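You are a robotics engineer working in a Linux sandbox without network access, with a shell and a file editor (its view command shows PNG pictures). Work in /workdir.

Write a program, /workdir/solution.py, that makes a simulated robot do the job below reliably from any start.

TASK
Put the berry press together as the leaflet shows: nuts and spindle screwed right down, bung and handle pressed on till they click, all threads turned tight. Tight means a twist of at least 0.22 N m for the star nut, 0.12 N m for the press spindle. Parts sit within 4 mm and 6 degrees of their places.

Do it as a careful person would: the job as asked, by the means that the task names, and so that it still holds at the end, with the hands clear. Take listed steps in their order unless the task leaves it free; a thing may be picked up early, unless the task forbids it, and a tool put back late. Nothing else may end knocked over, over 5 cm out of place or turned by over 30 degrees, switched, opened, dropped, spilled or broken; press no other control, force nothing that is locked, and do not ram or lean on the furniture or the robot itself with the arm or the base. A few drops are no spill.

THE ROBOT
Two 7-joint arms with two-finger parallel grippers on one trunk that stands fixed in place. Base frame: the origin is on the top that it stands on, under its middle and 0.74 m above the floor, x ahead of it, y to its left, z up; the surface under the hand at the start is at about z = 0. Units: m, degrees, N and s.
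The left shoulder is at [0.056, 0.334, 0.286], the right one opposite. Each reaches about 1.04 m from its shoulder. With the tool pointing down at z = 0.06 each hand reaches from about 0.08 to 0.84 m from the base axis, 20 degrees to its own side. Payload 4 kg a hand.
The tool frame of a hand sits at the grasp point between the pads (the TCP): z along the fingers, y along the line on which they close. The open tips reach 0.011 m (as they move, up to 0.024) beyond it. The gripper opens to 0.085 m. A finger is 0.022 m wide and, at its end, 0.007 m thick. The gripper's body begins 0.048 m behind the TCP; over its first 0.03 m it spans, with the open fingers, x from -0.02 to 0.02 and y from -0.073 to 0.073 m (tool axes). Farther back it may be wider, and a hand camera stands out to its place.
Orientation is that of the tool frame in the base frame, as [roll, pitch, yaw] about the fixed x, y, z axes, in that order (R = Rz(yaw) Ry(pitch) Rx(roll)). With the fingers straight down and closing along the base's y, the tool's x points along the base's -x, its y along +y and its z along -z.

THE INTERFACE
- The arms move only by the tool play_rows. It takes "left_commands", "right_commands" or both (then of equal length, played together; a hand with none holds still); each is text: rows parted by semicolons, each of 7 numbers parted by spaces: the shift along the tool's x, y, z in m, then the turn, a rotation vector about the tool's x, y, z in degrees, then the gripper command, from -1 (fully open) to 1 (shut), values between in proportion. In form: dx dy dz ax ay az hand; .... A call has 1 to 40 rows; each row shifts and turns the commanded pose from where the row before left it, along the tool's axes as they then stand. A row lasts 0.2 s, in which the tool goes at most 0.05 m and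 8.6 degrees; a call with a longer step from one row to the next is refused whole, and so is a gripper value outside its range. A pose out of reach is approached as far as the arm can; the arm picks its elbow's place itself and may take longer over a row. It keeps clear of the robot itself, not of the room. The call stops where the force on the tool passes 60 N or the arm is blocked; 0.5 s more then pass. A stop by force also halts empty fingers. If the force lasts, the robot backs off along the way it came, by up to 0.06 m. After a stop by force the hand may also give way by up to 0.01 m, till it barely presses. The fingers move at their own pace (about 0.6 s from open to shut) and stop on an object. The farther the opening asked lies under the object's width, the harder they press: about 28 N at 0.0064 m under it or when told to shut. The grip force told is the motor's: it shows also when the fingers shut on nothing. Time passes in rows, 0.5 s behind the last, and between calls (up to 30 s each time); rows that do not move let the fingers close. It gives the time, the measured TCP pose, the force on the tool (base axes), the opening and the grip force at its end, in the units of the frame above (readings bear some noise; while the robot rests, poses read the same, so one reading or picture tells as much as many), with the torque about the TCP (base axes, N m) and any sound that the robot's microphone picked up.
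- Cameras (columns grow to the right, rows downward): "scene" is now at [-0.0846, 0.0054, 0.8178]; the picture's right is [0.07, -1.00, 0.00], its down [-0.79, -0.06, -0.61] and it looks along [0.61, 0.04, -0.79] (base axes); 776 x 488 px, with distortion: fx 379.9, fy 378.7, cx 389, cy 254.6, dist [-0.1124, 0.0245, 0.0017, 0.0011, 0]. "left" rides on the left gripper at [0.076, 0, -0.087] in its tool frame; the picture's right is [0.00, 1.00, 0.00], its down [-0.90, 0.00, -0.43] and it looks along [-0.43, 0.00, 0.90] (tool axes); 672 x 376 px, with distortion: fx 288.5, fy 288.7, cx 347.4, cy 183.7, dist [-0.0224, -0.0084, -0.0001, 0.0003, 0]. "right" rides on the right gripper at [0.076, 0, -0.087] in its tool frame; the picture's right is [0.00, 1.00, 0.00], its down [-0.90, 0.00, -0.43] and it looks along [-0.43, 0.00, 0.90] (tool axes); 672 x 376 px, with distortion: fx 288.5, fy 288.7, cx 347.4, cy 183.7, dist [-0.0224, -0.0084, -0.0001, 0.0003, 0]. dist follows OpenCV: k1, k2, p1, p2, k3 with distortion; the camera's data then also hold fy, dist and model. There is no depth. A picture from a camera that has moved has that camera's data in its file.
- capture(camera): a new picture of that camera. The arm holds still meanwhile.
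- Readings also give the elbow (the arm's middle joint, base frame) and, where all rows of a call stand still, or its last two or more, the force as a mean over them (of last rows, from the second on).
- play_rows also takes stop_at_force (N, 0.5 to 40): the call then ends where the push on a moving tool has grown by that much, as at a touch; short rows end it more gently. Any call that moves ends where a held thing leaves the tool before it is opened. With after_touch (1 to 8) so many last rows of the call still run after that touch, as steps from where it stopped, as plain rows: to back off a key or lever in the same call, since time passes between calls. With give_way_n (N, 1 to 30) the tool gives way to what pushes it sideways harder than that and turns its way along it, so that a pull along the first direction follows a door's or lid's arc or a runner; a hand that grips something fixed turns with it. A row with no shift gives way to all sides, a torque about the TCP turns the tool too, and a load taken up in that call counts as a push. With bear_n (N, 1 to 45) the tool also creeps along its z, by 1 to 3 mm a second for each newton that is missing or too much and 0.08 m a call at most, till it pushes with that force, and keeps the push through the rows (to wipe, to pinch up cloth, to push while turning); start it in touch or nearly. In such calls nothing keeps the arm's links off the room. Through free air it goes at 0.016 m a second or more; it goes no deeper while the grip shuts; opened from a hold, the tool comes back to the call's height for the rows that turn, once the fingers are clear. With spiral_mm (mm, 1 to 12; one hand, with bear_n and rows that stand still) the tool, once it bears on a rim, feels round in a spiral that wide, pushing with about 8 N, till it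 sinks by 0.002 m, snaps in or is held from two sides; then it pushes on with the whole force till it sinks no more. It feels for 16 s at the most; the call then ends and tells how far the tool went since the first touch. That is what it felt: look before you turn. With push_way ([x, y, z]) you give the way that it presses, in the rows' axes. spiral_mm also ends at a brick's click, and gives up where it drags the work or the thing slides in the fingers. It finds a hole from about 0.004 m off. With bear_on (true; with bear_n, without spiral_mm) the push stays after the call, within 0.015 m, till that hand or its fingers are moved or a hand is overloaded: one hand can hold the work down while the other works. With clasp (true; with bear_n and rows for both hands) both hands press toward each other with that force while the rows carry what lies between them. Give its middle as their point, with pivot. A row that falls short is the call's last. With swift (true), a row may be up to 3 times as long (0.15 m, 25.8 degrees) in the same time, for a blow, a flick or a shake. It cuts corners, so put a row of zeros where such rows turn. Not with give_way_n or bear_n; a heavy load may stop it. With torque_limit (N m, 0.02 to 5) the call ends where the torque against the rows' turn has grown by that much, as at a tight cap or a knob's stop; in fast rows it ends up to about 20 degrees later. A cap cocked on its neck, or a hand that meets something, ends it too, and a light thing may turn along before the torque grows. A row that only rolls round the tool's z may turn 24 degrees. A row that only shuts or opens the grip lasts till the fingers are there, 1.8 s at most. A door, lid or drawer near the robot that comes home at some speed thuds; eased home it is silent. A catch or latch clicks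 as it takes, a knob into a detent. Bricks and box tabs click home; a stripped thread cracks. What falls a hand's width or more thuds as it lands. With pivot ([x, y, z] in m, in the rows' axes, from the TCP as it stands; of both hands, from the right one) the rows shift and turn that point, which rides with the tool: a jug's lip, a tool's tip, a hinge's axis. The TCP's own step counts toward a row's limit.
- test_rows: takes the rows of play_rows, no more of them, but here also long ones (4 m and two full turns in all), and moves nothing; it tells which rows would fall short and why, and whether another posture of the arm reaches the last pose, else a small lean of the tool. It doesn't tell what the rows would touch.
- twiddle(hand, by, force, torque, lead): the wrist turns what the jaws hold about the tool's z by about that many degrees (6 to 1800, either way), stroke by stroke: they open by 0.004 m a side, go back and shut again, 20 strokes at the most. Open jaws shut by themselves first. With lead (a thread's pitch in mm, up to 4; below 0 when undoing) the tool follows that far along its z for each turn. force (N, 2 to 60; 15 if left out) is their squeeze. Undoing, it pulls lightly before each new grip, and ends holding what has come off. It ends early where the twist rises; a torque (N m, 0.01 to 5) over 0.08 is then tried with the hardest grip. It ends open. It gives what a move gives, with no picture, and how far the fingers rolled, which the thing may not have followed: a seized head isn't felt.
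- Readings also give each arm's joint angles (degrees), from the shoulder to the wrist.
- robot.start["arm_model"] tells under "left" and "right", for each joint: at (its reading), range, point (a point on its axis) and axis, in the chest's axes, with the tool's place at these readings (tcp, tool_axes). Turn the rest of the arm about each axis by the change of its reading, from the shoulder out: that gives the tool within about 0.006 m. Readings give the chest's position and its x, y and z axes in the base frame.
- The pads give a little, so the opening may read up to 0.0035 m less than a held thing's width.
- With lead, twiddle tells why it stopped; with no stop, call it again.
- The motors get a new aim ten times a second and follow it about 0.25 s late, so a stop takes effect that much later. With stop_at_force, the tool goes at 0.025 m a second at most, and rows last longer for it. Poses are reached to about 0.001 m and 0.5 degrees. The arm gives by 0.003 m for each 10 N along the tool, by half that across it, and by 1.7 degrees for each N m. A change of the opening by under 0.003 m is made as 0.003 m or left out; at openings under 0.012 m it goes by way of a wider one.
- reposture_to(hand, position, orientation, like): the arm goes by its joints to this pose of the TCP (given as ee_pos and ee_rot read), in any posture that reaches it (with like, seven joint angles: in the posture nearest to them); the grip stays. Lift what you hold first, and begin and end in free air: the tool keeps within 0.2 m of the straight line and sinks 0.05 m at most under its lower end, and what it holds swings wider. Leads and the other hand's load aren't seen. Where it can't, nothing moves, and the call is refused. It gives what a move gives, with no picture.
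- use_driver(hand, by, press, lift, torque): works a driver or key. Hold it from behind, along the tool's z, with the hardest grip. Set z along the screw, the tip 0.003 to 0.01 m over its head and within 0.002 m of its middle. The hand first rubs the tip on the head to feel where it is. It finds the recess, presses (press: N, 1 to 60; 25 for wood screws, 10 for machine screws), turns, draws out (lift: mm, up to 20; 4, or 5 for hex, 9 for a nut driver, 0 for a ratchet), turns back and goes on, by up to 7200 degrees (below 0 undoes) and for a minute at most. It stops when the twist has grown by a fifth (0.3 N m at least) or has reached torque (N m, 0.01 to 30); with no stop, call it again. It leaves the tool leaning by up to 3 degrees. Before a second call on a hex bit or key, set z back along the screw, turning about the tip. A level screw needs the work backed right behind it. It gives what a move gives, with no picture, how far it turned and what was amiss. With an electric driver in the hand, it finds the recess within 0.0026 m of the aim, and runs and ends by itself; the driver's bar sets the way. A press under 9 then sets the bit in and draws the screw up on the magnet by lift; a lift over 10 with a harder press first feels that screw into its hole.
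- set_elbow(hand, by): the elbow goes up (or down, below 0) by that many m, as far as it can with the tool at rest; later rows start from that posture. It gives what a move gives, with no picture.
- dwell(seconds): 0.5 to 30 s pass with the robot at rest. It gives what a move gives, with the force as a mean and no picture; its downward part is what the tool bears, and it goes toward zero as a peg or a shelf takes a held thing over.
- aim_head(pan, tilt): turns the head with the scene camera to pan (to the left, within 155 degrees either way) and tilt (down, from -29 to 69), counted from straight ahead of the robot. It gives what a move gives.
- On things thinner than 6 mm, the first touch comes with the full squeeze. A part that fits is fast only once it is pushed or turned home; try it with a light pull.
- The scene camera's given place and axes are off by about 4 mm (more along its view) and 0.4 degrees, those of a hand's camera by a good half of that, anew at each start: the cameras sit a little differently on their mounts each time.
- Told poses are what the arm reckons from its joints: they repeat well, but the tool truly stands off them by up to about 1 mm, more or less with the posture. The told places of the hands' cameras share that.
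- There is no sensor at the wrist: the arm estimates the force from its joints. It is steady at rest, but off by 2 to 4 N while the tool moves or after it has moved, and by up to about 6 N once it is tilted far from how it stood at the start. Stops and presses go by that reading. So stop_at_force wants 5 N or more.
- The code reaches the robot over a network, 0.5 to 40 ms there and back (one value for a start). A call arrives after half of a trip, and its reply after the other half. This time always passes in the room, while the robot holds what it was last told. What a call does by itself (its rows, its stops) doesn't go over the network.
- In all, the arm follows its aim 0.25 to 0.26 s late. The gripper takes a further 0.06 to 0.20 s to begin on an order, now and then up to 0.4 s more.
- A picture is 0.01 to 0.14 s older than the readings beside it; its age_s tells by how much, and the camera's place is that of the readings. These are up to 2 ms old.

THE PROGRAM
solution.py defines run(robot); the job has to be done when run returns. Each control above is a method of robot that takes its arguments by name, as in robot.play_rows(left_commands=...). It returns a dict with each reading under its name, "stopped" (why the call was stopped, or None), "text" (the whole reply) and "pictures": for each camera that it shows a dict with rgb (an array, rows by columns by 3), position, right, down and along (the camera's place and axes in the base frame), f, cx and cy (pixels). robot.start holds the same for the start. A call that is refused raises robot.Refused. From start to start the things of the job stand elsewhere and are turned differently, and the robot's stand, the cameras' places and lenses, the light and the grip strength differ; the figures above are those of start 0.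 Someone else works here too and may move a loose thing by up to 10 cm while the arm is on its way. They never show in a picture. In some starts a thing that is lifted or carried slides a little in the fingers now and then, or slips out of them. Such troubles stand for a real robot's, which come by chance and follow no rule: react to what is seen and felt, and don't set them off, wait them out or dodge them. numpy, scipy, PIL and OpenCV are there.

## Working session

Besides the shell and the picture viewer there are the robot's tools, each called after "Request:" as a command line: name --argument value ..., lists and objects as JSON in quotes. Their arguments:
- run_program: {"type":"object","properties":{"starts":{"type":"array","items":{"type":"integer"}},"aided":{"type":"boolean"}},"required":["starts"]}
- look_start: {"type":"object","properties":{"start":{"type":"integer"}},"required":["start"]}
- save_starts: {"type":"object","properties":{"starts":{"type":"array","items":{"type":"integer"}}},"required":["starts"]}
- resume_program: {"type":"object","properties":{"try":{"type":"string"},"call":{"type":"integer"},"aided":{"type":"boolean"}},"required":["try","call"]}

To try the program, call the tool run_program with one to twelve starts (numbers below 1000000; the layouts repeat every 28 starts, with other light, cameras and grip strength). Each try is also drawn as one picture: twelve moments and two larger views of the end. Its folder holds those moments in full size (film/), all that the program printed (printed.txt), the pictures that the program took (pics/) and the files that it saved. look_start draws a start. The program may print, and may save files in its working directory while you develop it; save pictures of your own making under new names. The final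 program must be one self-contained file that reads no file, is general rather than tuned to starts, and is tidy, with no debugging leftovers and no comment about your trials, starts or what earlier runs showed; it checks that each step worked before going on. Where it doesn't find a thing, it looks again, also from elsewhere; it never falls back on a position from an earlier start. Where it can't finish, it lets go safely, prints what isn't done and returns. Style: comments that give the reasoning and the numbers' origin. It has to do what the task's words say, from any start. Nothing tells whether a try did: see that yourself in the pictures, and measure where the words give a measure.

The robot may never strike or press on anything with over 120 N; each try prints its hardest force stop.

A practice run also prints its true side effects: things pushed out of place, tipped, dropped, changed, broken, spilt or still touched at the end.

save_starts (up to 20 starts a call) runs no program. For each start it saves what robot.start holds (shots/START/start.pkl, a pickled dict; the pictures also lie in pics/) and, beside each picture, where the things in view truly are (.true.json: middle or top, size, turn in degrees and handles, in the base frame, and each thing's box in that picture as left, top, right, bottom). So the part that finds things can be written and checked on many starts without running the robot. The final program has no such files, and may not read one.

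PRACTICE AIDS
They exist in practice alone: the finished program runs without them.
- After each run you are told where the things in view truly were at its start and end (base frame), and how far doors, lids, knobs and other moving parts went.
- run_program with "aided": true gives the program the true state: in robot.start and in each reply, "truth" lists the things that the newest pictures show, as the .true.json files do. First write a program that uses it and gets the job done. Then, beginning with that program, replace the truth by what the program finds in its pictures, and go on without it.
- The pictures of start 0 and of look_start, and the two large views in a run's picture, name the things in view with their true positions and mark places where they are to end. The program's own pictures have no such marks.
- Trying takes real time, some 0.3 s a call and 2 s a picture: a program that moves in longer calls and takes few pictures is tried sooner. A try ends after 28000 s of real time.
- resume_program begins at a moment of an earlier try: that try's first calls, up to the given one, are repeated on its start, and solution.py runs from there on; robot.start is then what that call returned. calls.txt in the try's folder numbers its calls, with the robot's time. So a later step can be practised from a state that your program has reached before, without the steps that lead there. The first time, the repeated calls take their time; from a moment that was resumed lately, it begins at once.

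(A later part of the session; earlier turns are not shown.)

```bash
cd /workdir && sed -n 861,1260p solution.py
```

```text
        self.load = self.grip = self.hold = None  # the part it holds, how it took it, its pose in the tool frame
        self.other = None  # the other hand
        self.unsure = False  # whether a failure has cast doubt on the hold
        self.snapped = False  # whether a snap has been heard since this was last cleared
        self.opening = OPEN  # as commanded
        self.trail = np.zeros((0, 7))  # the postures by which it came to where it is
        self.read(robot.start)
        self.aim = self.T  # the commanded pose, from which rows count
        room.hands.append(self)

    def read(self, reply):
        turned = Rotation.from_euler("xyz", reply[self.side + "_ee_rot"], degrees=True).as_matrix()
        self.T, self.q = pose(turned, reply[self.side + "_ee_pos"]), np.array(reply[self.side + "_joint angles"])
        self.gap, self.force = reply[self.side + "_finger_gap"], np.array(reply[self.side + "_force"])

    def call(self, control, **arguments):
        try:
            reply = getattr(self.robot, control)(**arguments)
        except self.robot.Refused as refusal:
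            raise Trouble(f"the {self.side} arm refuses: {refusal}") from None
        for hand in self.room.hands:
            hand.read(reply)
        self.snapped |= any(line.startswith("heard") and ("snap" in line or "click" in line)
                            for line in reply["text"].splitlines())
        return reply

    # Clearance

    def supposed(self, T, q, gap, other=None):
        """This hand as it would be, empty, at another pose and posture, and beside `other`."""
        hand = copy.copy(self)
        hand.T, hand.q, hand.gap, hand.load, hand.other = T, q, gap, None, other
        return hand

    def distance(self, points, far):
        """Distance of points from this hand, its arm and what it holds."""
        local = apply(inverse(self.T), points)
        found = [shape.distance(local, far) for shape in hand_at(self.gap)]
        if self.load:
            found.append(self.load.shape.distance(apply(inverse(self.hold), local), far))
        spine = self.arm.spine(self.q[None])[0]
        squares = (points ** 2).sum(-1)[..., None] - 2 * points @ spine.T + (spine ** 2).sum(1)
        return np.min(found + [np.sqrt(squares.min(-1).clip(0)) - Arm.RADIUS], 0)

    def clearance(self, T, q, gap, carried=None, but=(), alone=False):
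        """The room left at tool poses T with postures q. `carried` are points held in the tool frame.

        The gripper's body and the arm are known less well than the fingers and get 4 and 10 mm more.
        """
        fingers, body = hand_at(gap)
        near = fingers.points if carried is None else np.r_[fingers.points, carried]
        result = np.full(len(T), Room.FAR)
        for points, spare in ((apply(T, near), 0), (apply(T, body.points), 0.004),
                              (self.arm.spine(q), Arm.RADIUS + 0.01)):
            found = self.room.distance(points, Room.FAR + spare, but)
            if not alone:
                found = np.minimum(found, self.other.distance(points, Room.FAR + spare + 0.01) - 0.01)
            result = np.minimum(result, found.min(1) - spare)
        return result

    def carried(self):
        return apply(self.hold, self.load.shape.points) if self.load else None

    def along(self, q, T):
        """The postures at poses T, passed in turn from posture q; None if a joint runs out on the way."""
        postures = self.arm.follow(q, T)
        smooth = np.abs(np.diff(np.r_[q[None], postures], axis=0)).max() < 70
        return postures if smooth and np.isfinite(self.arm.strain(postures)).all() else None

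    def ranked(self, T, extra):
        """Those of the poses that the arm can take, the easiest first: (cost with `extra`, index, posture)."""
        if not len(T):
            return []
        q, cost = self.arm.postures(T)
        way = np.abs(q - self.q)
        cost = cost + 0.2 * way.max(-1) + 0.05 * way.sum(-1) + np.reshape(extra, (-1, 1))
        best = cost.argmin(1)
        cost = cost.min(1)
        return [(cost[i], i, q[i, best[i]]) for i in np.argsort(cost) if np.isfinite(cost[i])]

    # Moves

    def play(self, rows, **options):
        """Plays rows of shifts and turns with the present grip, and stops at the first call that is cut short."""
        grip = 1 - 2 * self.opening / OPEN
        for first in range(0, len(rows), 40):
            text = "; ".join(" ".join(f"{v:.5f}" for v in (*row, grip)) for row in rows[first:first + 40])
            reply = self.call("play_rows", **{self.side + "_commands": text}, **options)
            if reply["stopped"] or "bear_n" in options:
                self.aim = self.T
                break
        self.check_load()
        return reply

    def check_load(self):
        if self.load and self.gap < 0.002:  # the thinnest thing held, the plate's rim, is 6 mm
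            self.load.last, self.load = (self.T @ self.hold)[:3, 3], None
            raise Trouble("it has left the fingers")

    def glide(self, goal, step=0.03, **options):
        """Goes to a pose in a straight line."""
        change = inverse(self.aim) @ goal
        degrees = math.degrees(Rotation.from_matrix(change[:3, :3]).magnitude())
        count = max(1, math.ceil(norm(change[:3, 3]) / step), math.ceil(degrees / 6))
        path, self.aim = between(self.aim, goal, np.linspace(0, 1, count + 1)), goal
        return self.play(rows_along(path), **options)

    def push(self, force, shift=0 * Z, **options):
        """Bears straight down with that force, while the aim shifts sideways."""
        rows = np.outer((1, 0), [*shift @ self.T[:3, :3], 0, 0, 0])
        self.play(rows, bear_n=force, push_way=(-self.T[2, :3]).tolist(), **options)

    def press(self, most):
        """Pushes ever harder, up to `most`, until something snaps. Returns the tool's pose under that push.

        The arm gives askew, so a push brings a side load of nearly half its size, which would jam a push fit.
        That is taken off step by step: across the tool, arm and fingers give by about 0.7 mm a newton.
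        """
        idle, aside = self.force, 0 * Z
        for force in range(12, most + 1, 4):
            if not self.snapped:
                shift = 0.7 * MM * (self.force - idle) * (1, 1, 0)
                self.push(force, shift)
                aside = aside + shift
        T = self.T
        self.push(4, -aside)  # a tensed arm is far off the aim from which the next rows count
        return T

    def set_gap(self, gap):
        self.opening = min(gap, OPEN)
        self.play(np.zeros((1, 6)))

    def close_on(self, part, grip):
        """Shuts the fingers; the part is held if they stop at its width. A nut's goes by 5 mm with its turn."""
        self.set_gap(0)
        if abs(self.gap - grip.width) > (0.006 if part.kind is NUT else 0.004):
            raise Trouble(f"the fingers have closed to {self.gap / MM:.0f} mm, not {grip.width / MM:.0f}")
        self.load, self.grip, self.hold, self.unsure, part.T = part, grip, inverse(grip.T), False, None

    def let_go(self, width):
        self.load = None
        self.set_gap(width + SPARE)

    def twiddle(self, degrees, twist, lead):
        reply = self.call("twiddle", hand=self.side, by=float(degrees), force=15, torque=twist, lead=lead)
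        self.aim, self.opening = self.T, self.gap
        return reply

    def free(self, a, b):
        """Whether the joints' straight way between two postures is free: by 20 mm, less near an end that has less."""
        q = np.linspace(a, b, max(5, math.ceil(np.abs(b - a).max() / 4)))
        T = self.arm.forward(q)[1]
        p, room = T[:, :3, 3], self.clearance(T, q, self.gap, self.carried())
        wanted = np.minimum(room[0] + 0.1 * norm(p - p[0]), room[-1] + 0.1 * norm(p - p[-1])) - 0.003
        return (room > np.minimum(wanted, 0.02)).all()

    def stops(self, goal, q):
        """Postures in free air to go by: back the way it came, over and behind either end, at home, anywhere high up,
        and with a load also low beside the straight way."""
        found, wrist = [self.trail], (self.q[6] + q[6]) / 2
        for T, posture in (self.T, self.q), (goal, q):
            ways = np.array([Z, -T[:3, 2], unit((self.arm.shoulder - T[:3, 3]) * (1, 1, 0))])
            moves = np.array([(7, 0, 0), (17, 0, 0), (0, 8, 0), (10, 10, 0), (12, 0, 10), (25, 0, 15)]) / 100 @ ways
            found.append(self.arm.follow(posture, shifted(T, moves)))
        for posture in np.linspace(self.q, q, 5)[1:-1] if self.load else ():
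            T = self.arm.forward(posture[None])[1][0]
            inward = (self.room.top.corners.mean(0) - T[:3, 3]) * (1, 1, 0)
            moves = [share * inward + (z - T[2, 3]) * Z for share in (0, 0.35, 0.7) for z in (0.1, 0.18, 0.28)]
            found.append(self.arm.follow(posture, shifted(T, moves)))
        places = np.mgrid[0.3:0.71:0.2, -0.4:0.41:0.2, 0.25:0.46:0.2].reshape(3, -1).T
        high = np.r_[self.arm.postures(pose(DOWN, places))[0][:, 1], [self.home(wrist)[1]]]
        high[:, 6] = wrist
        found = np.concatenate(found + [high])
        found = found[np.isfinite(self.arm.strain(found))]
        return found[self.clearance(self.arm.forward(found)[1], found, self.gap, self.carried()) > 0.01]

    def route(self, goal, q):
        """The best chain of postures with free ways between them, from the present one to q; or None."""
        if not self.load and self.free(self.q, q):
            return np.array([self.q, q])
        nodes, checked = np.r_[[self.q], self.stops(goal, q), [q]], set()
        lengths = np.abs(nodes[:, None] - nodes).max(-1) + 15  # a stop takes as long as 15 degrees do
        if self.load:  # the time counts the more, the worse a slip would be
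            ways = np.linspace(nodes[:, None], nodes[None], 11)[1::2]
            places = self.arm.forward(ways.reshape(-1, 7))[1][:, :3, 3].reshape(*ways.shape[:3], 3)
            lengths *= 0.3 + self.room.risk(places).mean(0)
        while len(checked) < 300:  # only the legs of what would be the best chain are checked
            _, before = dijkstra(lengths, indices=0, return_predecessors=True)
            chain = [len(nodes) - 1]
            while chain[0] > 0:
                chain.insert(0, before[chain[0]])
            if chain[0] < 0:
                break
            leg = next((leg for leg in zip(chain, chain[1:]) if leg not in checked), None)
            if leg is None:
                return nodes[chain]
            checked.add(leg)
            if not self.free(*nodes[list(leg)]):
                lengths[leg] = np.inf
        return None

    def reposture(self, T, q, halvings=2):
        """One move by the joints. What the arm refuses as a whole, it takes in halves."""
        angles = Rotation.from_matrix(T[:3, :3]).as_euler("xyz", degrees=True)
        try:
            reply = self.call("reposture_to", hand=self.side, position=T[:3, 3].tolist(), orientation=angles.tolist(),
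                              like=q.tolist())
        except Trouble:
            if not halvings:
                raise
            halfway = (self.q + q) / 2
            self.reposture(self.arm.forward(halfway[None])[1][0], halfway, halvings - 1)
            return self.reposture(T, q, halvings - 1)
        self.aim = self.T if reply["stopped"] else T
        self.check_load()
        if reply["stopped"]:
            raise Trouble(f"the {self.side} arm was stopped: {reply['stopped']}")

    def travel(self, goal, q):
        """Goes to a pose round whatever is in the way, in pieces so short that the arm keeps to the checked path."""
        chain = self.route(goal, q)
        if chain is None:
            raise Trouble(f"the {self.side} arm finds no free way")
        self.trail = chain[:-1]
        postures = np.concatenate([np.linspace(a, b, math.ceil(np.abs(b - a)[:6].max() / 50 + 1e-6) + 1)[1:]
                                   for a, b in zip(chain, chain[1:])])
        for T, posture in zip([*self.arm.forward(postures)[1][:-1], goal], postures):
            self.reposture(T, posture)

    def home(self, wrist):
        """A high pose on the arm's own side, out of the other's way, with the last joint at `wrist`."""
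        q = np.array([[-22, 8, 0, 50, 0, 97, wrist]])
        return self.arm.forward(q)[1][0], q[0]

    def park(self):
        T, q = self.home(np.clip(self.q[6], -100, 100))
        if norm(T[:3, 3] - self.T[:3, 3]) > 0.02:
            self.travel(T, q)

    def get_room(self):
        """Has the other hand park; if this one is in its way, this one goes first."""
        try:
            self.other.park()
        except Trouble:
            self.park()
            self.other.park()

    def shapes(self):
        return [(shape, self.T) for shape in hand_at(self.gap)]

    # Pictures

    def picture(self):
        self.call("dwell", seconds=0.5)  # the arm still creeps for a moment after a move
        self.check_load()
        self.aim = self.T  # moves that count from the pose of the picture share its error, which so drops out
        return View(self.robot.capture(camera=self.side)["pictures"][self.side], self)

    def look(self, target, distance, earlier=(), axis=-Z):
        """A picture of a point from about that far, or None. It is taken from a side that the earlier pictures
        lack, and if possible 25 degrees off the direction `axis`."""
        heading, slant, scale = np.array(list(itertools.product(range(0, 360, 20), range(15, 91, 15), (1, 1.3, 1.7)))).T
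        # The point is put 8 degrees over the picture's middle, clear of the fingers.
        sight = np.einsum("nij,j->ni", turn(Z, heading) @ turn(Y, -slant), -Z)
        R, eyes = turn(Z, heading) @ turn(Y, 25.5 - 8 - slant) @ DOWN, target - sight * (distance * scale)[:, None]
        T = pose(R, eyes - R @ MOUNT[:3, 3])
        rays = np.linspace(target - sight * 0.05, eyes, 20, axis=1)
        passing = np.minimum(self.room.gap(rays, 0.01, self.room.placed()), self.other.distance(rays, 0.01)).min(1)
        cost = 150 * (scale - 1) + (angle(sight, axis) - 25) ** 2 / 15 + 100 * (passing < 0.005)
        cost += 2 * np.maximum(0, slant - 60)  # the table is a plainer background than the room
        for view in earlier:
            cost = cost + 4 * np.maximum(0, 40 - angle(sight, target - view.T[:3, 3]))
        clear = (option for option in self.ranked(T, cost)
                 if self.clearance(T[option[1]][None], option[2][None], self.gap)[0] > 0.02)
        for _, i, q in itertools.islice(clear, 4):
            with contextlib.suppress(Trouble):
                self.travel(T[i], q)
                return self.picture()
        return None


# ---------------------------------------------------------------------------------------------------
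# Finding things.

DOUBTFUL, FOUND, SURE = 0.4, 0.6, 0.8  # levels of support


def spots_for(room, thing, centre, radius, spacing=None):
    """Free places round a point where the thing could lie, at the height of what it would lie on."""
    spacing = spacing or thing.kind.grain
    offsets = np.mgrid[-radius:radius:spacing, -radius:radius:spacing, 0:1].reshape(3, -1).T
    spots = offsets[norm(offsets) < radius] + (centre[0], centre[1], Room.LEVEL)
    spots = spots[room.area.distance(spots) < 0]
    others = room.placed([thing])
    # The big things stand on the table. A part may lie on a board, and later fall on the base's foot or into the tub.
    for height in () if thing.shape.size > 0.25 else (0.009,) if room.unknown > 0 else (0.009, 0.017, 0.022):
        probes = spots * (1, 1, 0) + Z * (Room.LEVEL + height - 0.002)
        spots[room.gap(probes, 0.001, others) < 0, 2] = Room.LEVEL + height
    for other in others:  # only a holder has room for a part in its bore
        spots = spots[other.distance(spots + Z * 0.003, 0.01) > (0.008 if other.kind.holds else 0)]
    return spots


def painted_spots(kind, views, spots):
    """Those of the spots near which some of the thing's paint shows in most of the pictures."""
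    if not kind.colour or not len(spots):
        return spots
    paint, seen = 0, 1e-3
    for view in views:
        width = int(0.6 * kind.shape.size * view.K[0, 0] / norm(view.T[:3, 3] - spots.mean(0))) | 1
        uv = view.project(spots + Z * min(kind.shape.high[2] / 2, 0.015))
        free = sample(view.free, uv)
        paint, seen = paint + (sample(cv2.blur(view.paint(kind.colour), (width, width)), uv) > 0.12) * free, seen + free
    return spots[paint / seen > 0.6]


def fit_lying(room, thing, T, views, tilt):
    """(support, pose) of a thing that lies near T, and within about `tilt` degrees of how it does there."""
    others, grain = room.in_sight(thing), thing.kind.grain
    reach = max(round(grain * view.K[0, 0] / norm(view.T[:3, 3] - T[:3, 3])) for view in views)
    spread = spread_of((2 * grain / MM, 2 * grain / MM, 0.4 + tilt / 2), (tilt, tilt, 15))
    T = refine(thing.shape, T, views, spread, others, (reach + 2, reach + 1, 3, 2))
    whole = len(thing.shape.edges(apply(inverse(T), views[0].T[:3, 3])[0])[0])  # a glimpse may be of anything
    return support(thing, T, views, others, 0.8 * whole) * room.bears(thing, T), T


def search(room, thing, views, centre, radius):
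    """(support, pose) of the best place for a thing within `radius` of a point."""
    kind = thing.kind
    spots = painted_spots(kind, views, spots_for(room, thing, centre, radius))
    rough = candidates(kind, views, spots, kind.attitudes, 6)
    fits = [(0.0, None)] + [fit_lying(room, thing, T, views, 0.1) for T in rough]
    for T in rough[:2] if kind.holds else []:
        # A part may lean. That has to fit clearly better to be believed, all the more if nothing is there to lean on.
        leans = np.concatenate([turn(axis, (0, 7, 14, 21)) for axis in ring(12)]) @ T[:3, :3]
        near = apply(T, kind.shape.middle)[0] * (1, 1, 0) + np.mgrid[-3:4, -3:4, 0:1].reshape(3, -1).T * kind.grain
        # Its lowest point is on the table, on a board, or on whatever the rough fit lies on.
        levels = {0, 9, round((apply(T, kind.shape.points)[:, 2].min() - Room.LEVEL) / MM)}
        near = np.concatenate([near + Z * (Room.LEVEL + level * MM) for level in levels])
        for leaning in candidates(kind, views, near, kind.lying(leans), 2):
            score, leaning = fit_lying(room, thing, leaning, views, 5)
            points = apply(leaning, kind.shape.points)
            props = sum(other.distance(points, 0.01).min() < 0.004 for other in room.placed([thing]))
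            fits.append((score - (0.12 if props > 1 else 0.3), leaning))
    return max(fits, key=lambda fit: fit[0])


def fit_seated(room, part, views):
    """(support, pose) of a part on its way into its seat, or home; a pose short of home has to fit better."""
    kind, seat, others = part.kind, part.press.T @ part.seat, room.in_sight(part)
    if not views:
        return 0.0, seat
    spots = seat[:3, 3] + np.outer(np.arange(0, part.entry + 0.004, 0.002), Z)
    spins = pose(seat[:3, :3] @ (ROUND if len(kind.spins) < len(ROUND) else EYE[None]))
    rough, fits = candidates(kind, views, spots[:1], spins, 1) + candidates(kind, views, spots, spins, 2), []
    for handicap, T in zip((0, 0.1, 0.1), rough):
        T = refine(part.shape, T, views, spread_of((0.7, 0.7, 1.5), (1, 1, 5)), others, (4, 3, 2, 2))
        fits.append((support(part, T, views, others) - handicap, T))
    return max(fits, key=lambda fit: fit[0])


def track_held(hand, view):
    """The held part's pose in the tool frame, refined by the hand's own picture; None if it seems to have slid.

    One picture tells little of the distance along its line of sight, so that is left as it is.
    """
    part, T, contact = hand.load, hand.T @ hand.hold, (hand.hold @ hand.grip.contact)[:3, 3]
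    if part.kind is HANDLE:  # it is round where it is held, so it can roll between the pads
        rolled = T @ hand.grip.contact @ pose(turn(X, range(-14, 15, 2))) @ inverse(hand.grip.contact)
        best = max(rolled, key=lambda T: support(part, T, [view]))
        T = best if support(part, best, [view]) > support(part, T, [view]) + 0.08 else T
    frame = hand.T @ pose(swing(Z, (contact - MOUNT[:3, 3]) * (1, 0, 1)), contact)
    fitted = refine(part.shape, T, [view], spread_of((1.5, 0.4, 0.15), (0.7, 2, 0.7)), (), (7, 4, 3, 2), frame)
    moved = inverse(frame) @ fitted @ inverse(T) @ frame
    steady = support(part, fitted, [view]) > DOUBTFUL and norm(moved[:3, 3]) < 0.0015 and angle(moved[:3, 2], Z) < 4
    return inverse(hand.T) @ fitted if steady else None


def fit_held(hand, views, reach=14):
    """(support, pose in the tool frame) of a part that may have turned between the pads, and slid by `reach` mm.

    A small part is easily taken for a turned one, so the farther a pose is from the known one, the better it must fit.
    """
    part, T, fingers = hand.load, hand.T @ hand.hold, hand.shapes() + hand.other.shapes()
    frame = T @ hand.grip.contact
    slides = np.mgrid[-reach:reach + 1:2, 0:1, -reach:reach + 1:2].reshape(3, -1).T * MM @ frame[:3, :3].T
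    turns = frame @ pose(turn(Y, range(-40, 41, 4))) @ inverse(frame) @ T
    fits = []
    for handicap, freedom, start in zip((0, 0.06, 0.15, 0.15, 0.15), (0.4, 3, 3, 3, 3),
                                        [T, T] + candidates(part.kind, views, slides, turns, 3)):
        # The pads fix the part along the line on which they close, and hold its axis in their plane.
        spread = spread_of((1.5, 0.4, 1.5), (0.7 * freedom, freedom, 0.3))
        fitted = refine(part.shape, start, views, spread, fingers, (7, 4, 3, 2), start @ hand.grip.contact)
        fits.append((support(part, fitted, views, fingers) - handicap, inverse(hand.T) @ fitted))
    if reach < 40 and max(score for score, _ in fits) < FOUND:  # it may have slid by a pad's whole length
        score, hold = fit_held(hand, views, 40)
        fits.append((score - 0.1, hold))
    return max(fits, key=lambda fit: fit[0])
```

```bash
cd /workdir && sed -n 1261,1600p solution.py
```

```text
# ---------------------------------------------------------------------------------------------------
# Planning. Costs are loose penalties on one scale: about 1 for each 4 degrees that the arm has to turn.

HOVER = 0.07  # from this far back the hand's camera has the grasp point in the middle of its picture
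SWEEP = np.array([HOVER, 0.045, 0.02, 0])
STROKE = np.arange(0, 121, 8)  # a screw's first turn, enough to catch its thread


def backed(T, by):
    """Tool poses drawn back along the fingers."""
    return T @ pose(p=np.multiply.outer(by, -Z))


def crowding(clearance):
    return 5 * np.maximum(0, 15 - clearance / MM)


def added_strain(hand, postures):
    strain = hand.arm.strain(postures)
    return strain.max() - strain[0]


class Grip:
    """A way to hold a part. T is the tool's pose in the part's frame. `contact` is a frame in the middle of the
    line that the pads touch, with its x along that line and its y along their closing."""

    def __init__(self, T, contact, width, cost):
        self.T, self.contact, self.width, self.cost = T, contact, width, cost
        span = np.linspace(-1, 1, 4) * (width / 2 + 0.012)  # across both open fingers, which are 22 mm wide
        self.tips = np.array(list(itertools.product((-0.011, 0.011), span, [tip(width)])))

    def fits(self, kind):
        """Whether the hand clears the rest of the part, coming in open and once it has closed."""
        for gap, T, least in ((self.width + 0.003, self.T, 0.0012),
                              (self.width + SPARE, backed(self.T, SWEEP[1:]), 0.0025)):
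            points = apply(inverse(T), kind.shape.points)
            fingers, body = hand_at(gap)
            if fingers.distance(points, 0.005).min() < least or body.distance(points, 0.005).min() < 0.004:
                return False
        return True


@functools.lru_cache(None)
def grips_of(kind, stretch=25):
    """The grips on each of the kind's holds: from every 15 degrees, at each depth, on each `stretch` (mm) of it."""
    grips = []
    for a, b, way, width, shaky in kind.holds:
        line, along, width = np.linspace(a, b, round(math.dist(a, b)) + 1) * MM, unit(np.subtract(b, a)), width * MM
        # A place on the line is put on the pad, so far from its end and so far beside its middle.
        places, depths, sides = np.array([(place, *spot) for place in range(0, len(line), 2 + len(line) // 40)
                                          for spot in ((3.5, 0), (6, 0), (9, 0), (13, 0), (3.5, 7), (3.5, -7))]).T
        for closing, pitch in itertools.product((way, -way) if any(a[:2]) else (way,), range(0, 360, 15)):
            R = turn(closing, pitch) @ np.c_[np.cross(along, closing), closing, -along]
            T = pose(R, line[places.astype(int)] - np.c_[sides * MM, 0 * sides, tip(width) - depths * MM] @ R.T)
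            on_pad = (apply(inverse(T), line) - Z * tip(width)) / MM
            touched = (np.abs(on_pad[..., 0]) <= 11) & (np.abs(on_pad[..., 2] + 18.7) <= 18.7)
            length = touched.sum(1)
            middles, centred = touched @ line / length[:, None], (on_pad * touched[..., None]).sum(1) / length[:, None]
            # A good grip has a long contact, well inside the pad and near the part's middle.
            cost = (200 / length - 100 / centred[:, 2] - 0.6 * centred[:, 2] + 2 * np.abs(centred[:, 0])
                    + 0.3 * norm(middles - kind.shape.middle) / MM + shaky)
            kept = {}
            for i in np.argsort(cost):
                key = places[i] // stretch, depths[i], sides[i]
                new = key not in kept and all(norm(T[i, :3, 3] - g.T[:3, 3]) > 1.5 * MM for g in kept.values())
                if new and length[i] >= 6:
                    grip = Grip(T[i], pose(np.c_[along, closing, np.cross(along, closing)], middles[i]), width, cost[i])
                    if grip.fits(kind):
                        kept[key] = grip
            grips += kept.values()
    return grips


def seating(hand, part, grip, hold, least=0.003):
    """The best way for a hand to fit a part that it holds so, with `least` to spare round the hand:
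    (cost, the part's pose in the press, a posture over it), or None."""
    if not part.lean and norm(grip.contact[:2, 3]) > 0.005:  # a push or twist has to go through the part's axis
        return None
    press, seats, width = part.press, part.seat @ part.kind.symmetries, grip.width
    leans = angle((seats @ inverse(hold))[:, :3, 2], -Z)
    seats, leans = seats[leans < part.lean + 7], leans[leans < part.lean + 7]
    rises = np.outer(np.r_[np.linspace(max(part.above(), HOVER), 0.012, 4), 0], Z)
    found = []
    for cost, i, q in hand.ranked(shifted(press.T @ seats @ inverse(hold), rises[0]), 1.5 * leans):
        if len(found) > 7 or found and cost + 5 > min(f[0] for f in found):
            break
        path = shifted(press.T @ seats[i], rises)
        path = np.r_[path, path[-1] @ pose(turn(Z, -STROKE[5::5] * bool(part.lead)))] @ inverse(hold)
        postures = hand.along(q, path)
        if postures is not None:
            room = np.minimum(*(hand.clearance(path[:5], postures[:5], gap, None, [part], alone=True)
                                for gap in (width, width + SPARE)))
            if room.min() > least:
                found.append((cost + 2 * crowding(room).mean() + added_strain(hand, postures), seats[i], q))
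    return min(found, key=lambda f: f[0], default=None)


@functools.lru_cache(None)
def seating_cost(hand, part, grip):
    """The cost of seating with a grip, or None. It is remembered for as long as one attempt lasts."""
    plan = seating(hand, part, grip, inverse(grip.T))
    return plan and plan[0]


def leeway(first, first_width, second, second_width):
    """The least distance between two hands while one comes in open, and while the other then leaves open."""
    least = []
    for A, a, B, b in ((first, first_width, second, second_width), (second, second_width, first, first_width)):
        points = apply(inverse(A) @ backed(B, SWEEP[1:]), np.concatenate([s.points for s in hand_at(b + SPARE)]))
        least += [shape.distance(points, 0.015).min() for shape in hand_at(a)]
    return min(least)


def takings(taker, part, held, width, least):
    """Up to 12 of the other hand's grips that suit the seat and leave room for a hand at `held`:
    (cost, the symmetry that the grip is turned by, grip)."""
    costs = {grip: seating_cost(taker, part, grip) for grip in grips_of(part.kind)}
    symmetries, found = part.kind.symmetries[::3 if len(part.kind.spins) > 6 else 1], []
    for cost, grip in sorted(((cost + grip.cost, grip) for grip, cost in costs.items() if cost), key=lambda f: f[0]):
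        for symmetry in symmetries:
            if len(found) < 12 and angle(held[:3, 2], (symmetry @ grip.T)[:3, 2]) > 55:  # else the wrists collide
                room = leeway(held, width, symmetry @ grip.T, grip.width)
                found += [(cost + crowding(room), symmetry, grip)] if room > least else []
    return found


def roomy(hand, part, T, extra):
    """As Hand.ranked, without the poses in which the arm or wrist comes within 30 mm of anything but the part."""
    options, far = hand.ranked(T, extra), Arm.RADIUS + 0.03
    if not options:
        return []
    _, chosen, postures = map(np.array, zip(*options))
    points = np.concatenate([hand.arm.spine(postures), backed(T[chosen], 0.1)[:, None, :3, 3]], 1)
    return list(itertools.compress(options, hand.room.distance(points, far, [part]).min(1) >= far))


def handover(giver, part, grip, hold, least=0.003):
    """The best way to pass a part to the other hand: (cost, the giver's pose and posture, the symmetry, the taker's
    grip and its posture as it hovers), or None."""
    taker, width, random = giver.other, grip.width, np.random.default_rng(0)
    options = takings(taker, part, inverse(hold), width, least)
    if not options:
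        return None
    # They meet in front of the chest, and where a fallen part is the least likely to be lost.
    meetings = pose(Rotation.random(6000, random).as_matrix(),
                    random.uniform((0.25, -0.3, 0.1), (0.7, 0.35, 0.34), (6000, 3)))
    meetings = meetings[meetings[:, 2, 2] < 0.2]  # fingers that point upward would put the wrist on the table
    meetings = meetings[giver.room.distance(meetings[:, :3, 3], 0.1, [part]) > 0.06]
    offers = roomy(giver, part, meetings, 100 * giver.room.risk(meetings[:, :3, 3]))
    if not offers:
        return None
    costs, chosen, postures = map(np.array, zip(*offers))
    meetings, pairs = meetings[chosen], []
    for cost, symmetry, grip in options:
        T = meetings @ hold @ symmetry @ grip.T
        usable = np.flatnonzero(T[:, 2, 2] < 0.2)
        for total, i, q in roomy(taker, part, backed(T[usable], HOVER), costs[usable] + cost)[:20]:
            pairs.append((total, meetings[usable[i]], postures[usable[i]], symmetry, grip, q))
    for pair in sorted(pairs, key=lambda p: p[0]):
        _, meeting, posture, symmetry, grip, q = pair
        leaving, coming = backed(meeting, SWEEP[::-1]), backed(meeting @ hold @ symmetry @ grip.T, SWEEP)
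        left, came = giver.along(posture, leaving), taker.along(q, coming)
        if left is None or came is None:
            continue
        giving, taking = giver.supposed(meeting, posture, width), taker.supposed(coming[-1], came[-1], grip.width)
        room = min(giver.clearance(leaving, left, width, apply(hold, part.shape.points), [part], alone=True).min(),
                   taker.clearance(coming, came, grip.width + SPARE, None, [part], alone=True).min(),
                   giving.distance(taker.arm.spine(came), 0.1).min() - Arm.RADIUS,
                   taking.distance(giver.arm.spine(left), 0.1).min() - Arm.RADIUS)
        # The taker has to get there from its home, and the giver back to its own.
        if room > 0.02 and all(hand.supposed(*hand.home(at[6]), OPEN, other).free(hand.home(at[6])[1], at)
                               for hand, at, other in ((taker, q, giving), (giver, left[-1], taking))):
            return pair
    return None


def resting(hand, part, grip, hold):
    """The best free place to set a part down, so that it can be taken anew from straight above:
    (cost, its pose there, the posture over it), or None."""
    room, kind, radius = hand.room, part.kind, norm(part.shape.points - part.shape.middle).max() + 0.005
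    spots = spots_for(room, part, part.press.T[:3, 3], 0.5, 0.025)
    rims = spots[:, None] + radius * ring(12)
    level = np.abs(room.gap(rims, 0.01, room.ground)).max(1) < 0.002  # not over a board's edge
    free = room.gap(spots + Z * 0.015, 1.0, room.placed([part, *room.ground])) - radius
    usable = level & (room.top.distance(rims).max(1) < 0) & (free > 0.01)
    if not usable.any():
        return None
    spots, free = spots[usable], free[usable]
    ease = np.min([h.arm.postures(pose(DOWN, spots + Z * 0.1))[1].min(1) for h in room.hands], 0)
    costs = 2 * ease + crowding(free / 3) + 100 * room.risk(spots + Z * 0.2) + 150 * norm(spots - hand.T[:3, 3])
    costs += 30 * (spots[:, 2] < 0.004)  # on the bare table, wood and mirroring steel hardly show
    # The first rests are the steadiest. As a last resort the hand points straight down and the part finds its own.
    rests = [kind.lying(turn(X, tilt)) @ kind.symmetries for tilt in kind.rests]
    rests = [rest[(rest @ inverse(hold))[:, 2, 2].argmin()] for rest in rests]
    loose = kind.lying(DOWN @ hold[:3, :3])
    rests.append(shifted(loose, Z * max(0, tip(grip.width) + 0.003 - (loose @ inverse(hold))[2, 3])))
    for rank, rest in enumerate(rests):
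        poses = shifted(pose(turn(Z, range(0, 360, 20)))[:, None] @ rest, spots).reshape(-1, 4, 4)
        for cost, i, q in hand.ranked(shifted(poses, Z * HOVER) @ inverse(hold), np.tile(costs, 18))[:60]:
            T = poses[i] @ inverse(hold)
            path = np.r_[shifted(T, np.outer(SWEEP, Z)), backed(T, SWEEP[::-1])]
            postures = hand.along(q, path)
            if postures is not None and approach(hand, part, path, postures, grip.width) < 70:
                return cost + 100 * rank, poses[i], q
    return None


def approach(hand, part, path, postures, width):
    """The cost of the other things' nearness to a hand on its way to a part; infinite if it would touch any."""
    # The ground's height is known better than anything else, and a light touch on it does no harm.
    low = hand.clearance(path, postures, width + SPARE, None, [part], alone=True).min()
    if low < 0.0008:
        return np.inf
    room = hand.clearance(path, postures, width + SPARE, None, [part, *hand.room.ground], alone=True).min()
    return crowding(room) + 30 * max(0, 2.5 - low / MM) if room > 0.003 else np.inf


def picking(hands, part, grips, sequels):
    """The best way to take a part up: (hand, symmetry, grip, posture as it hovers), or None.

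    `sequels` lists what may follow (seating, handover, resting), each with a cost for the time and risk that it adds.
    """
    symmetries = part.kind.symmetries
    T = (part.T @ symmetries)[:, None] @ np.stack([g.T for g in grips])
    leans, room = angle(T[..., :3, 2], -Z), hands[0].room
    tips = apply(T, np.stack([g.tips for g in grips]))
    usable = (leans < 92) & (room.gap(tips, 0.01, room.placed([part])).min(-1) > 0.0008)
    which, T, options = np.argwhere(usable), T[usable], []
    costs = leans[usable] ** 2 / 50 + np.array([g.cost for g in grips])[which[:, 1]]
    for hand in hands:
        # What has been tried before is less likely to work than something new.
        again = sum(40.0 * (np.einsum("nij,ij->n", T[:, :3, :3], R) > 2.8) for tried, R in part.tried if tried is hand)
        options += [(*option, hand) for option in hand.ranked(backed(T, HOVER), costs + again)]
    options.sort(key=lambda option: option[0])
    least, best = np.inf, None
    for penalty, sequel in sequels:
        onward = {}
        for cost, i, q, hand in options:
            grip = grips[which[i, 1]]
            if penalty + cost + 30 > least or sum(map(bool, onward.values())) > (8 if sequel is seating else 2):
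                break
            if sequel is seating and (hand, grip) not in onward:
                onward[hand, grip] = seating(hand, part, grip, inverse(grip.T))
            if onward.get((hand, grip), True) is None:
                continue
            path = np.r_[backed(T[i], SWEEP), shifted(T[i], np.outer((0.03, 0.06), Z))]
            postures = hand.along(q, path)
            cost += np.inf if postures is None else (
                approach(hand, part, path, postures, grip.width) + added_strain(hand, postures))
            if penalty + cost + 30 < least:
                if (hand, grip) not in onward:
                    onward[hand, grip] = sequel(hand, part, grip, inverse(grip.T))
                if onward[hand, grip] and penalty + cost + onward[hand, grip][0] < least:
                    least, best = penalty + cost + onward[hand, grip][0], (hand, symmetries[which[i, 0]], grip, q)
    return best


# ---------------------------------------------------------------------------------------------------
# The job.

TOUCH = 7  # N: well over the 4 N by which the force reading is off in motion


class Job:
    def __init__(self, robot):
        self.robot, self.room = robot, Room()
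        left, right = self.hands = [Hand(robot, self.room, side) for side in ("left", "right")]
        left.other, right.other = right, left
        self.press = press = self.room.press
        rods = (ROD / MM, 0), (-ROD / MM, 0)
        # The leaflet's steps. The twists are well over the 0.22 and 0.12 N m asked for, since the arm only
        # estimates them, and well under the 0.7 N m at which the loose base turns along.
        self.todo = [Part("bung", BUNG, press, OUTLET[:2] / MM, 28, 35, 42, lean=0, snaps=True),
                     Part("drain plate", PLATE, press, (0, 0), 22, 22, 42),
                     Part("basket", BASKET, press, (0, 0), 28.5, 28.5, 32),
                     Part("ram", RAM, press, (0, 0), 52.5, 52.5, 113.5),
                     *(Part("sleeve", SLEEVE, press, rod, 18, 18, 177) for rod in rods),
                     Part("yoke", YOKE, press, (0, 0), 150, 150, 177),
                     *(Part("star nut", NUT, press, rod, 166, 174.6, 177, lean=0, lead=1.5, twist=0.36)
                       for rod in rods),
                     Part("spindle", SPINDLE, press, (0, 0), 144, 165.6, 172, lean=0, lead=4, twist=0.24),
                     Part("handle", HANDLE, press, (0, 0), 220, 225, 236, lean=0, snaps=True)]

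    # Looking

    def look(self, target, distance, earlier=()):
        """A picture by the nearer of the empty hands, in a list that is empty if neither gets there."""
        for hand in sorted((h for h in self.hands if not h.load), key=lambda h: norm(h.arm.shoulder - target)):
            with contextlib.suppress(Trouble):  # if the other can't make way, this one looks past it
                hand.get_room()
            view = hand.look(target, distance, earlier)
            if view:
                return [view]
        return []

    def site(self, centre, radius, count):
        """Pictures of a place from several sides, with the place: (views, centre, radius)."""
        views = []
        for _ in range(count):
            views += self.look(centre, 0.2 + 0.6 * radius, views)
        return views, centre, radius

    def find(self, thing, sites):
        """Sets a thing's pose, if it is at one of the sites. A doubtful match gets a closer look."""
        thing.T, score, T, views = None, 0, None, []
        for site in sites:
            if site[0] and score < SURE:
                found = *search(self.room, thing, *site), site[0]
                score, T, views = max((score, T, views), found, key=lambda fit: fit[0])
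        for _ in range(2):
            if DOUBTFUL < score < SURE:
                middle = apply(T, thing.shape.middle)[0]
                views = self.look(middle, 0.16 + 0.6 * thing.shape.size, views) + views[:2]
                score, T = search(self.room, thing, views, middle, 6 * thing.kind.grain)
        thing.T = T if score > FOUND else None
        return score > FOUND

    def locate(self, thing, hint, places=40):
        """Looks for a thing round a point, and then at more places all over the work area, the nearest first."""
        if thing in self.todo and norm((thing.home() - hint)[:2]) < 0.12:  # it may have fallen into its seat
            score, T = fit_seated(self.room, thing, self.site(thing.home(), thing.shape.size, 3)[0])
            if score > FOUND:
                thing.T = T
                return True
        hint = np.array([hint[0], hint[1], 0.02])
        grid = hint + np.mgrid[-5:6, -5:6, 0:1].reshape(3, -1).T * 0.16
        grid = grid[self.room.area.distance(grid) < -0.08]
        grid = grid[(norm(grid) > 0.22) & (grid[:, 0] > 0.1)]  # not on or behind the trunk
        centres = [hint] + sorted(grid[norm(grid - hint) > 0.01], key=lambda centre: norm(centre - hint))[:places]
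        return any(self.find(thing, [self.site(centre, 0.15 + thing.shape.size / 4, 3 if centre is hint else 2)])
                   for centre in centres)

    def survey(self):
        """Calibrates the hands' cameras and finds everything, the tall things first."""
        room, press = self.room, self.press
        boards = [Thing("board", BOARD) for _ in range(2)]
        middle = np.array([0.5, 0, 0])  # of what both hands can reach
        overview = [hand.picture() for hand in self.hands]
        for hand, first in zip(self.hands, overview[:]):
            hand.get_room()
```

```bash
cd /workdir && sed -n 1601,1960p solution.py
```

```text
            overview.append(hand.look(middle + 0.1 * hand.arm.outward * Y, 0.5) or hand.picture())
            hand.mount = fit_mount([first, overview[-1]])
        self.hands[0].get_room()
        for reply in self.robot.start, self.robot.capture(camera="scene"):  # the arms hide other things in each
            overview.append(View(reply["pictures"]["scene"]))
        room.things += [Thing("leaflet", LEAFLET), press]
        room.ground += boards
        for thing in room.things + boards:
            if not self.find(thing, [(overview, middle, 0.6)]) and not self.locate(thing, middle):
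                raise Trouble(f"the {thing.name} is nowhere to be seen")
        room.unknown = 0.16  # a sleeve that stands on a board
        room.mark_area()

        sites = [self.site(board.T[:3, 3], 0.3, 3) for board in boards]
        # The pads alone can't tell a camera's turn from its shift; the base seen from several sides can.
        views = []
        for hand in self.hands:
            hand.get_room()
            own = []
            for _ in range(3):
                own += filter(None, [hand.look(press.T[:3, 3] + 0.02 * Z, 0.3, own)])
            views += own
        if not self.find(press, [(views, press.middle(), 0.12)]):
            raise Trouble("the base isn't where it was seen")
        for _ in range(3):
            for hand in {view.hand for view in views}:
                hand.mount = fit_mount([view for view in views if view.hand is hand], [press])
            press.T = refine(press.shape, press.T, views, spread_of((2, 2, 0.3), (0.05, 0.05, 1)), room.in_sight(press))
        for thing in room.placed([room.ground[0], press]):
            thing.T = fit_lying(room, thing, thing.T, views + sites[0][0] + sites[1][0], 0.1)[1]

        # Large and plain things first: a small model may fit on a piece of a larger thing, but not the reverse.
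        order = BASKET, PLATE, RAM, YOKE, SLEEVE, NUT, HANDLE, TALL_HOLDER, LOW_HOLDER, SPINDLE, BUNG
        holders, hint = [Thing("holder", TALL_HOLDER), Thing("holder", LOW_HOLDER)], middle
        for thing in sorted(self.todo + holders, key=lambda thing: order.index(thing.kind)):
            room.things.append(thing)
            sites.sort(key=lambda site: norm(site[1] - hint))
            # A part that doesn't show now may be hidden by another, and is sought further when its turn comes.
            if self.find(thing, sites) or thing in self.todo and self.locate(thing, hint, 4):
                hint = thing.middle()
            thing.last = hint
        room.unknown = -1.0
        room.mark_area()

    # Handling

    def confirm(self, hand, part):
        """Refits a part by a picture from just before it; it may have been moved, or been seen wrongly from afar."""
        view, others = hand.picture(), self.room.in_sight(part)
        T = refine(part.shape, part.T, [view], spread_of((2, 2, 0.7), (1.5, 1.5, 6)), others, (9, 6, 4, 2, 2))
        score, part.last = support(part, T, [view], others), part.middle()
        rival, R = search(self.room, part, [view], part.last, 0.012 if score > FOUND else 0.04)
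        if score > max(DOUBTFUL, rival - 0.1) or rival > DOUBTFUL and apart(part.kind, T, R) < 0.005:
            part.T = T
            return
        part.T = R if rival > SURE else None
        raise Trouble("it doesn't lie as it was seen before")

    def reach_in(self, hand, part, grip, T):
        """Goes straight in with the open hand and closes it on a part at pose T; backs out if that fails."""
        goal = T @ grip.T
        try:
            hand.glide(backed(goal, 0.05))
            if hand.glide(goal, 0.004, stop_at_force=TOUCH)["stopped"]:
                if norm(hand.T[:3, 3] - goal[:3, 3]) > 0.004:
                    raise Trouble("the fingers have met something on their way to it")
                hand.glide(backed(hand.aim, 0.001))
            hand.close_on(part, grip)
        except Trouble:
            hand.let_go(grip.width)
            hand.glide(backed(goal, HOVER))
            raise

    def grasp(self, part, sequels):
        """Closes the best suited hand on a part that lies somewhere, and returns that hand."""
        plan = (picking(self.hands, part, grips_of(part.kind), sequels)
                or picking(self.hands, part, grips_of(part.kind, 5), sequels))
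        if plan is None:
            part.last, part.T = part.middle(), None
            raise Trouble("no hand can get at it")
        hand, symmetry, grip, q = plan
        part.T = part.T @ symmetry
        hover = backed(part.T @ grip.T, HOVER)
        part.tried.append((hand, hover[:3, :3]))
        hand.get_room()
        hand.set_gap(grip.width + SPARE)
        hand.travel(hover, q)
        self.confirm(hand, part)
        T, part.T = part.T, None
        self.reach_in(hand, part, grip, T)
        if part.kind is SLEEVE and abs(T[2, 2]) > 0.9 and part.offset(T)[0] > 0.01:
            self.room.things.append(Thing("peg", PEG, pose(p=apply(T, part.shape.middle)[0] - part.shape.middle)))
        return hand

    def clear_of_press(self, hand):
        """Draws a hand straight up, if it is down between the press's parts."""
        points = np.r_[hand_at(hand.gap)[0].points, hand.carried() if hand.load else np.zeros((0, 3))]
        rise = self.press.shape.high[2] + 0.02 - apply(hand.T, points)[:, 2].min()
        if rise > 0.01 and norm((hand.T[:3, 3] - self.press.T[:3, 3])[:2]) < 0.11:
            hand.glide(shifted(hand.aim, rise * Z), 0.005, stop_at_force=20)

    def refit_hold(self, hand, side=None):
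        """Takes a picture, and by it how the part sits in the fingers. If that is in doubt, the other hand's camera
        has a look from the `side` too; if the part has slid, what was planned for the old hold is given up."""
        part, before, view = hand.load, hand.hold, hand.picture()
        hold = None if side or hand.unsure else track_held(hand, view)
        if hold is None:
            # The best second view is from behind the hand, between the fingers and across the first.
            middle, sight = apply(hand.T @ before, part.shape.middle)[0], hand.T[:3, :3] @ unit((1, 0, 0.6))
            second = side or hand.other.look(middle, 0.15 + 0.4 * part.shape.size, [view], sight)
            score, hold = fit_held(hand, [view, second] if second else [view])
            if not side:
                T, q = hand.T, hand.q
                hand.get_room()
                if norm(hand.T[:3, 3] - T[:3, 3]) > 0.005:  # it had to make way
                    hand.travel(T, q)
                    view = hand.picture()
            hand.check_load()
            hold = hold if score > DOUBTFUL else before
        hand.hold, hand.unsure = hold, False
        if angle(hold[:3, 2], before[:3, 2]) > 4 or norm(((hold - before) @ hand.grip.contact)[:3, 3]) > 0.003:
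            raise Slid("it has slid in the fingers")
        return view

    def pass_over(self, giver, plan):
        _, meeting, posture, symmetry, grip, q = plan
        taker, part, width = giver.other, giver.load, giver.grip.width
        giver.get_room()
        giver.travel(meeting, posture)
        self.refit_hold(giver)
        taker.set_gap(grip.width + SPARE)
        taker.travel(backed(giver.T @ giver.hold @ symmetry @ grip.T, HOVER), q)
        side = taker.picture()
        self.refit_hold(giver, side)
        # Each arm is off by up to 1 mm, so the taker goes by its own camera.
        T = refine(part.shape, giver.T @ giver.hold @ symmetry, [side], spread_of(1.2, 1), giver.shapes())
        if leeway(giver.T, width, giver.T @ giver.hold @ symmetry @ grip.T, grip.width) < 0.001:
            raise Slid("it has slid in the fingers")
        self.reach_in(taker, part, grip, T)
        giver.let_go(width)
        giver.glide(backed(giver.aim, HOVER), 0.01)
        taker.get_room()

    def put_down(self, hand):
        part, width = hand.load, hand.grip.width
        plan = resting(hand, part, hand.grip, hand.hold)
        if plan is None:
            raise Trouble("there is no place to set it down")
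        _, T, q = plan
        hand.get_room()
        hand.travel(shifted(T, HOVER * Z) @ inverse(hand.hold), q)
        self.refit_hold(hand)
        hand.glide(shifted(T, -0.003 * Z) @ inverse(hand.hold), 0.002, stop_at_force=TOUCH)
        hand.let_go(width)
        part.T = T
        hand.glide(backed(hand.aim, HOVER), 0.01)

    def fetch(self, part):
        """Gets a part into a hand that can fit it, and returns that hand with its seating."""
        for _ in range(4):
            hand = next((hand for hand in self.hands if hand.load), None)
            if hand is None:
                hand = self.grasp(part, ((0, seating), (100, handover), (1000, resting)))
                hand.glide(shifted(hand.aim, 0.06 * Z), 0.005, stop_at_force=20)  # clear of a peg or holder
                self.clear_of_press(hand)
            self.refit_hold(hand)
            # The real hold is a little off the planned one; a plan isn't given up for that.
            if plan := seating(hand, part, hand.grip, hand.hold, least=0.0015):
                return hand, plan
            if plan := handover(hand, part, hand.grip, hand.hold, least=0.002):
                self.pass_over(hand, plan)
            else:
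                self.put_down(hand)
        raise Trouble("no grip on it suits its seat")

    # Fitting

    def refit_press(self, hand, view):
        """Refits the press, which may have crept or been moved, in the picture that also shows the part."""
        press = self.press
        others = self.room.in_sight(press) + [(hand.load.shape, hand.T @ hand.hold)]
        T = refine(press.shape, press.T, [view], spread_of((2, 2, 0.3), (0.05, 0.05, 1)), others)
        if support(press, T, [view], others) > DOUBTFUL:
            press.T = T
            return
        self.clear_of_press(hand)
        T = press.T
        if not self.locate(press, press.middle()):
            press.T = T
        raise Trouble("the press isn't where it was")

    def insert(self, hand, plan):
        """Brings the part over its seat and down until it rests there; checks by the depth that it went in."""
        part, press, (_, seat, q) = hand.load, self.press, plan

        def tool(rise):
            return shifted(press.T @ seat, rise * Z) @ inverse(hand.hold)

        def blocked():
            # A stop by force leaves the hand up to 4 mm short: too coarse for the push fits, whose rims are low.
            T, slack = (hand.press(16), 0.0012) if part.snaps else (hand.T, 0.004)
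            return part.offset(T @ hand.hold)[1] > part.touch + slack and not hand.snapped

        hand.get_room()
        hand.travel(tool(part.above()), q)
        for rise in part.above(), part.entry + 0.012:
            hand.glide(tool(rise), 0.005, stop_at_force=10)
            self.refit_press(hand, self.refit_hold(hand))
        hand.glide(tool(part.entry + 0.01))
        hand.snapped = False
        hand.glide(tool(-0.004), 0.002, stop_at_force=TOUCH)
        while blocked():  # it feels for the way in, and goes on for as long as it sinks
            height = hand.T[2, 3]
            hand.push(8, spiral_mm=4)
            if not blocked():
                break
            if hand.T[2, 3] > height - 0.004:
                raise Trouble("it doesn't go in")
            hand.glide(shifted(hand.aim, Z * (tool(-0.004) - hand.aim)[2, 3]), 0.002, stop_at_force=TOUCH)

    def press_home(self, hand):
        """Pushes until the part snaps in. Push fits take up to 30 N; friction and the arm's reckoning add to that."""
        part = hand.load
        hand.press(36)
        if not hand.snapped:  # from about 25 N on it slides between the pads, so the shut finger tips push on its top
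            top = part.home() + Z * (part.shape.high[2] / 2 + tip(0))
            top = pose(swing(hand.T[:3, 2], -Z) @ hand.T[:3, :3], top)
            hand.let_go(hand.grip.width)
            hand.glide(shifted(top, Z * (part.entry + 0.008)), 0.005)
            hand.set_gap(0)
            hand.glide(shifted(top, -0.006 * Z), 0.002, stop_at_force=TOUCH)
            hand.press(44)
            hand.glide(shifted(hand.aim, 0.008 * Z))
        part.clicked = hand.snapped
        if not part.clicked:
            raise Trouble("it doesn't click")

    def screw_home(self, hand, started):
        """Starts the thread while the part is still held, then turns it by strokes until it is tight."""
        part, grip = hand.load, hand.grip
        height, turned, stops = min(part.offset(hand.T @ hand.hold)[1], part.touch), 0, 0
        if not started:  # the first stroke goes round the part's axis, which may lie beside the tool's
            hand.push(4)
            hand.play(rows_along(hand.hold @ pose(turn(Z, -STROKE)) @ inverse(hand.hold)), bear_n=4)
            height, turned = part.touch, STROKE[-1]
        hand.let_go(grip.width)
        pitch = part.lead * MM / 360
        while stops < 2:  # a second stop shows that the first was no false alarm
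            if not stops and turned > part.touch / pitch + 1080:
                raise Trouble("it turns without getting tight")
            # The hand drifts as it twiddles, so it is set on the thread's axis anew before each go.
            T, place = hand.T @ inverse(grip.T), (self.press.T @ part.seat)[:3, 3] + Z * max(0, height - turned * pitch)
            hand.glide(pose(swing(T[:3, 2], Z) @ T[:3, :3], place) @ grip.T)
            reply = hand.twiddle(60 if stops else 720, part.twist, part.lead)
            if "on nothing" in reply["text"]:
                raise Trouble("it is gone from between the fingers")
            turned += reply["fingers rolled"]
            stops = stops + 1 if "twist at the wrist rose" in reply["text"] else 0
        if turned * pitch < 0.6 * height - 0.001:
            hand.twiddle(-turned - 120, part.twist, -part.lead)
            raise Trouble("its thread has bound early")

    def verify(self, part, views):
        """Checks in pictures that a part is home, and makes it a piece of the press."""
        press, part.last = self.press, part.home()
        for again in (True, True, False):
            score, T = fit_seated(self.room, part, views)
            sideways, height, tilt = part.offset(T)
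            if score > DOUBTFUL and max(sideways, abs(height)) < 0.003 and tilt < 5:  # the task allows 4 mm, 6 degrees
                placed = pose(turn(Z, math.degrees(math.atan2(*(inverse(press.T) @ T)[1::-1, 0]))), part.seat[:3, 3])
                solids = press.shape.solids + [solid.moved(placed) for solid in part.shape.solids]
                press.shape, part.T = Shape(solids, press.shape.step / MM), None
                return
            if again:
                views = views + self.look(apply(T, part.shape.middle)[0], 0.2 + part.shape.size, views)
        part.T = T if score > FOUND else None
        raise Trouble("it doesn't show in its seat")

    def attempt(self, part):
        """One go at a step, from whatever state an earlier one has left."""
        seating_cost.cache_clear()
        started = False
        if not any(hand.load for hand in self.hands):
            if part.T is None and not self.locate(part, part.last):
                raise Missing(f"the {part.name} is nowhere to be seen")
            sideways, height, tilt = part.offset(part.T)
            started = sideways < 0.004 and height < part.touch + 0.003 and tilt < 10
        if started and not (part.lead or part.snaps and not part.clicked):
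            return self.verify(part, self.site(part.middle(), 0.1, 2)[0])
        if started:
            hand = self.grasp(part, ((0, seating),))
            hand.snapped = False
        else:
            hand, plan = self.fetch(part)
            self.insert(hand, plan)
        part.last, width = part.home(), hand.grip.width
        try:
            if part.snaps:
                self.press_home(hand)
            elif part.lead:
                self.screw_home(hand, started)
        finally:
            hand.let_go(width)
            hand.glide(shifted(hand.aim, HOVER * Z), 0.01)
            part.T = self.press.T @ part.seat  # so that the arms keep clear of it, whatever has happened
        view = hand.picture()
        self.clear_of_press(hand)
        self.verify(part, [view])

    def install(self, part):
        """Tries a step until it works. To plan anew for a slid part costs little, and counts as a third of a try."""
        failures = slides = 0
        while failures + slides / 3 < 12:
            try:
                return self.attempt(part)
            except Trouble as trouble:
                print(f"The {part.name}: {trouble}.")
                slid = isinstance(trouble, Slid)
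                failures, slides = failures + (not slid), slides + slid
            for hand in self.hands:
                hand.unsure = not slid
                with contextlib.suppress(Trouble):
                    self.clear_of_press(hand)
                    if hand.load and not slid and failures % 3 == 0:  # the grip may be at fault, so it starts afresh
                        self.put_down(hand)
        raise Missing(f"the {part.name} fails again and again")

    def finish(self):
        """Sets down what is still held, if need be right where the hand is, and takes the hands away."""
        for hand in self.hands * 3:
            with contextlib.suppress(Trouble):
                if hand.load:
                    self.clear_of_press(hand)
                    self.put_down(hand)
        for hand in self.hands:
            with contextlib.suppress(Trouble):
                if hand.load:
                    start = hand.aim
                    hand.glide(shifted(start, -start[2, 3] * Z), 0.004, stop_at_force=TOUCH)
                    hand.let_go(hand.gap)
                    hand.glide(start, 0.01)
        for hand in self.hands * 2:  # one may be in the other's way at first
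            with contextlib.suppress(Trouble):
                hand.park()


def run(robot):
    job = Job(robot)
    try:
        job.survey()
        while job.todo:
            job.install(job.todo[0])
            del job.todo[0]
        print("The press is put together.")
    except Exception as reason:  # whatever the cause, it ends with the hands empty and out of the way
        print(f"Stopped: {reason}. Not fitted: {', '.join(part.name for part in job.todo)}.")
    finally:
        job.finish()
```

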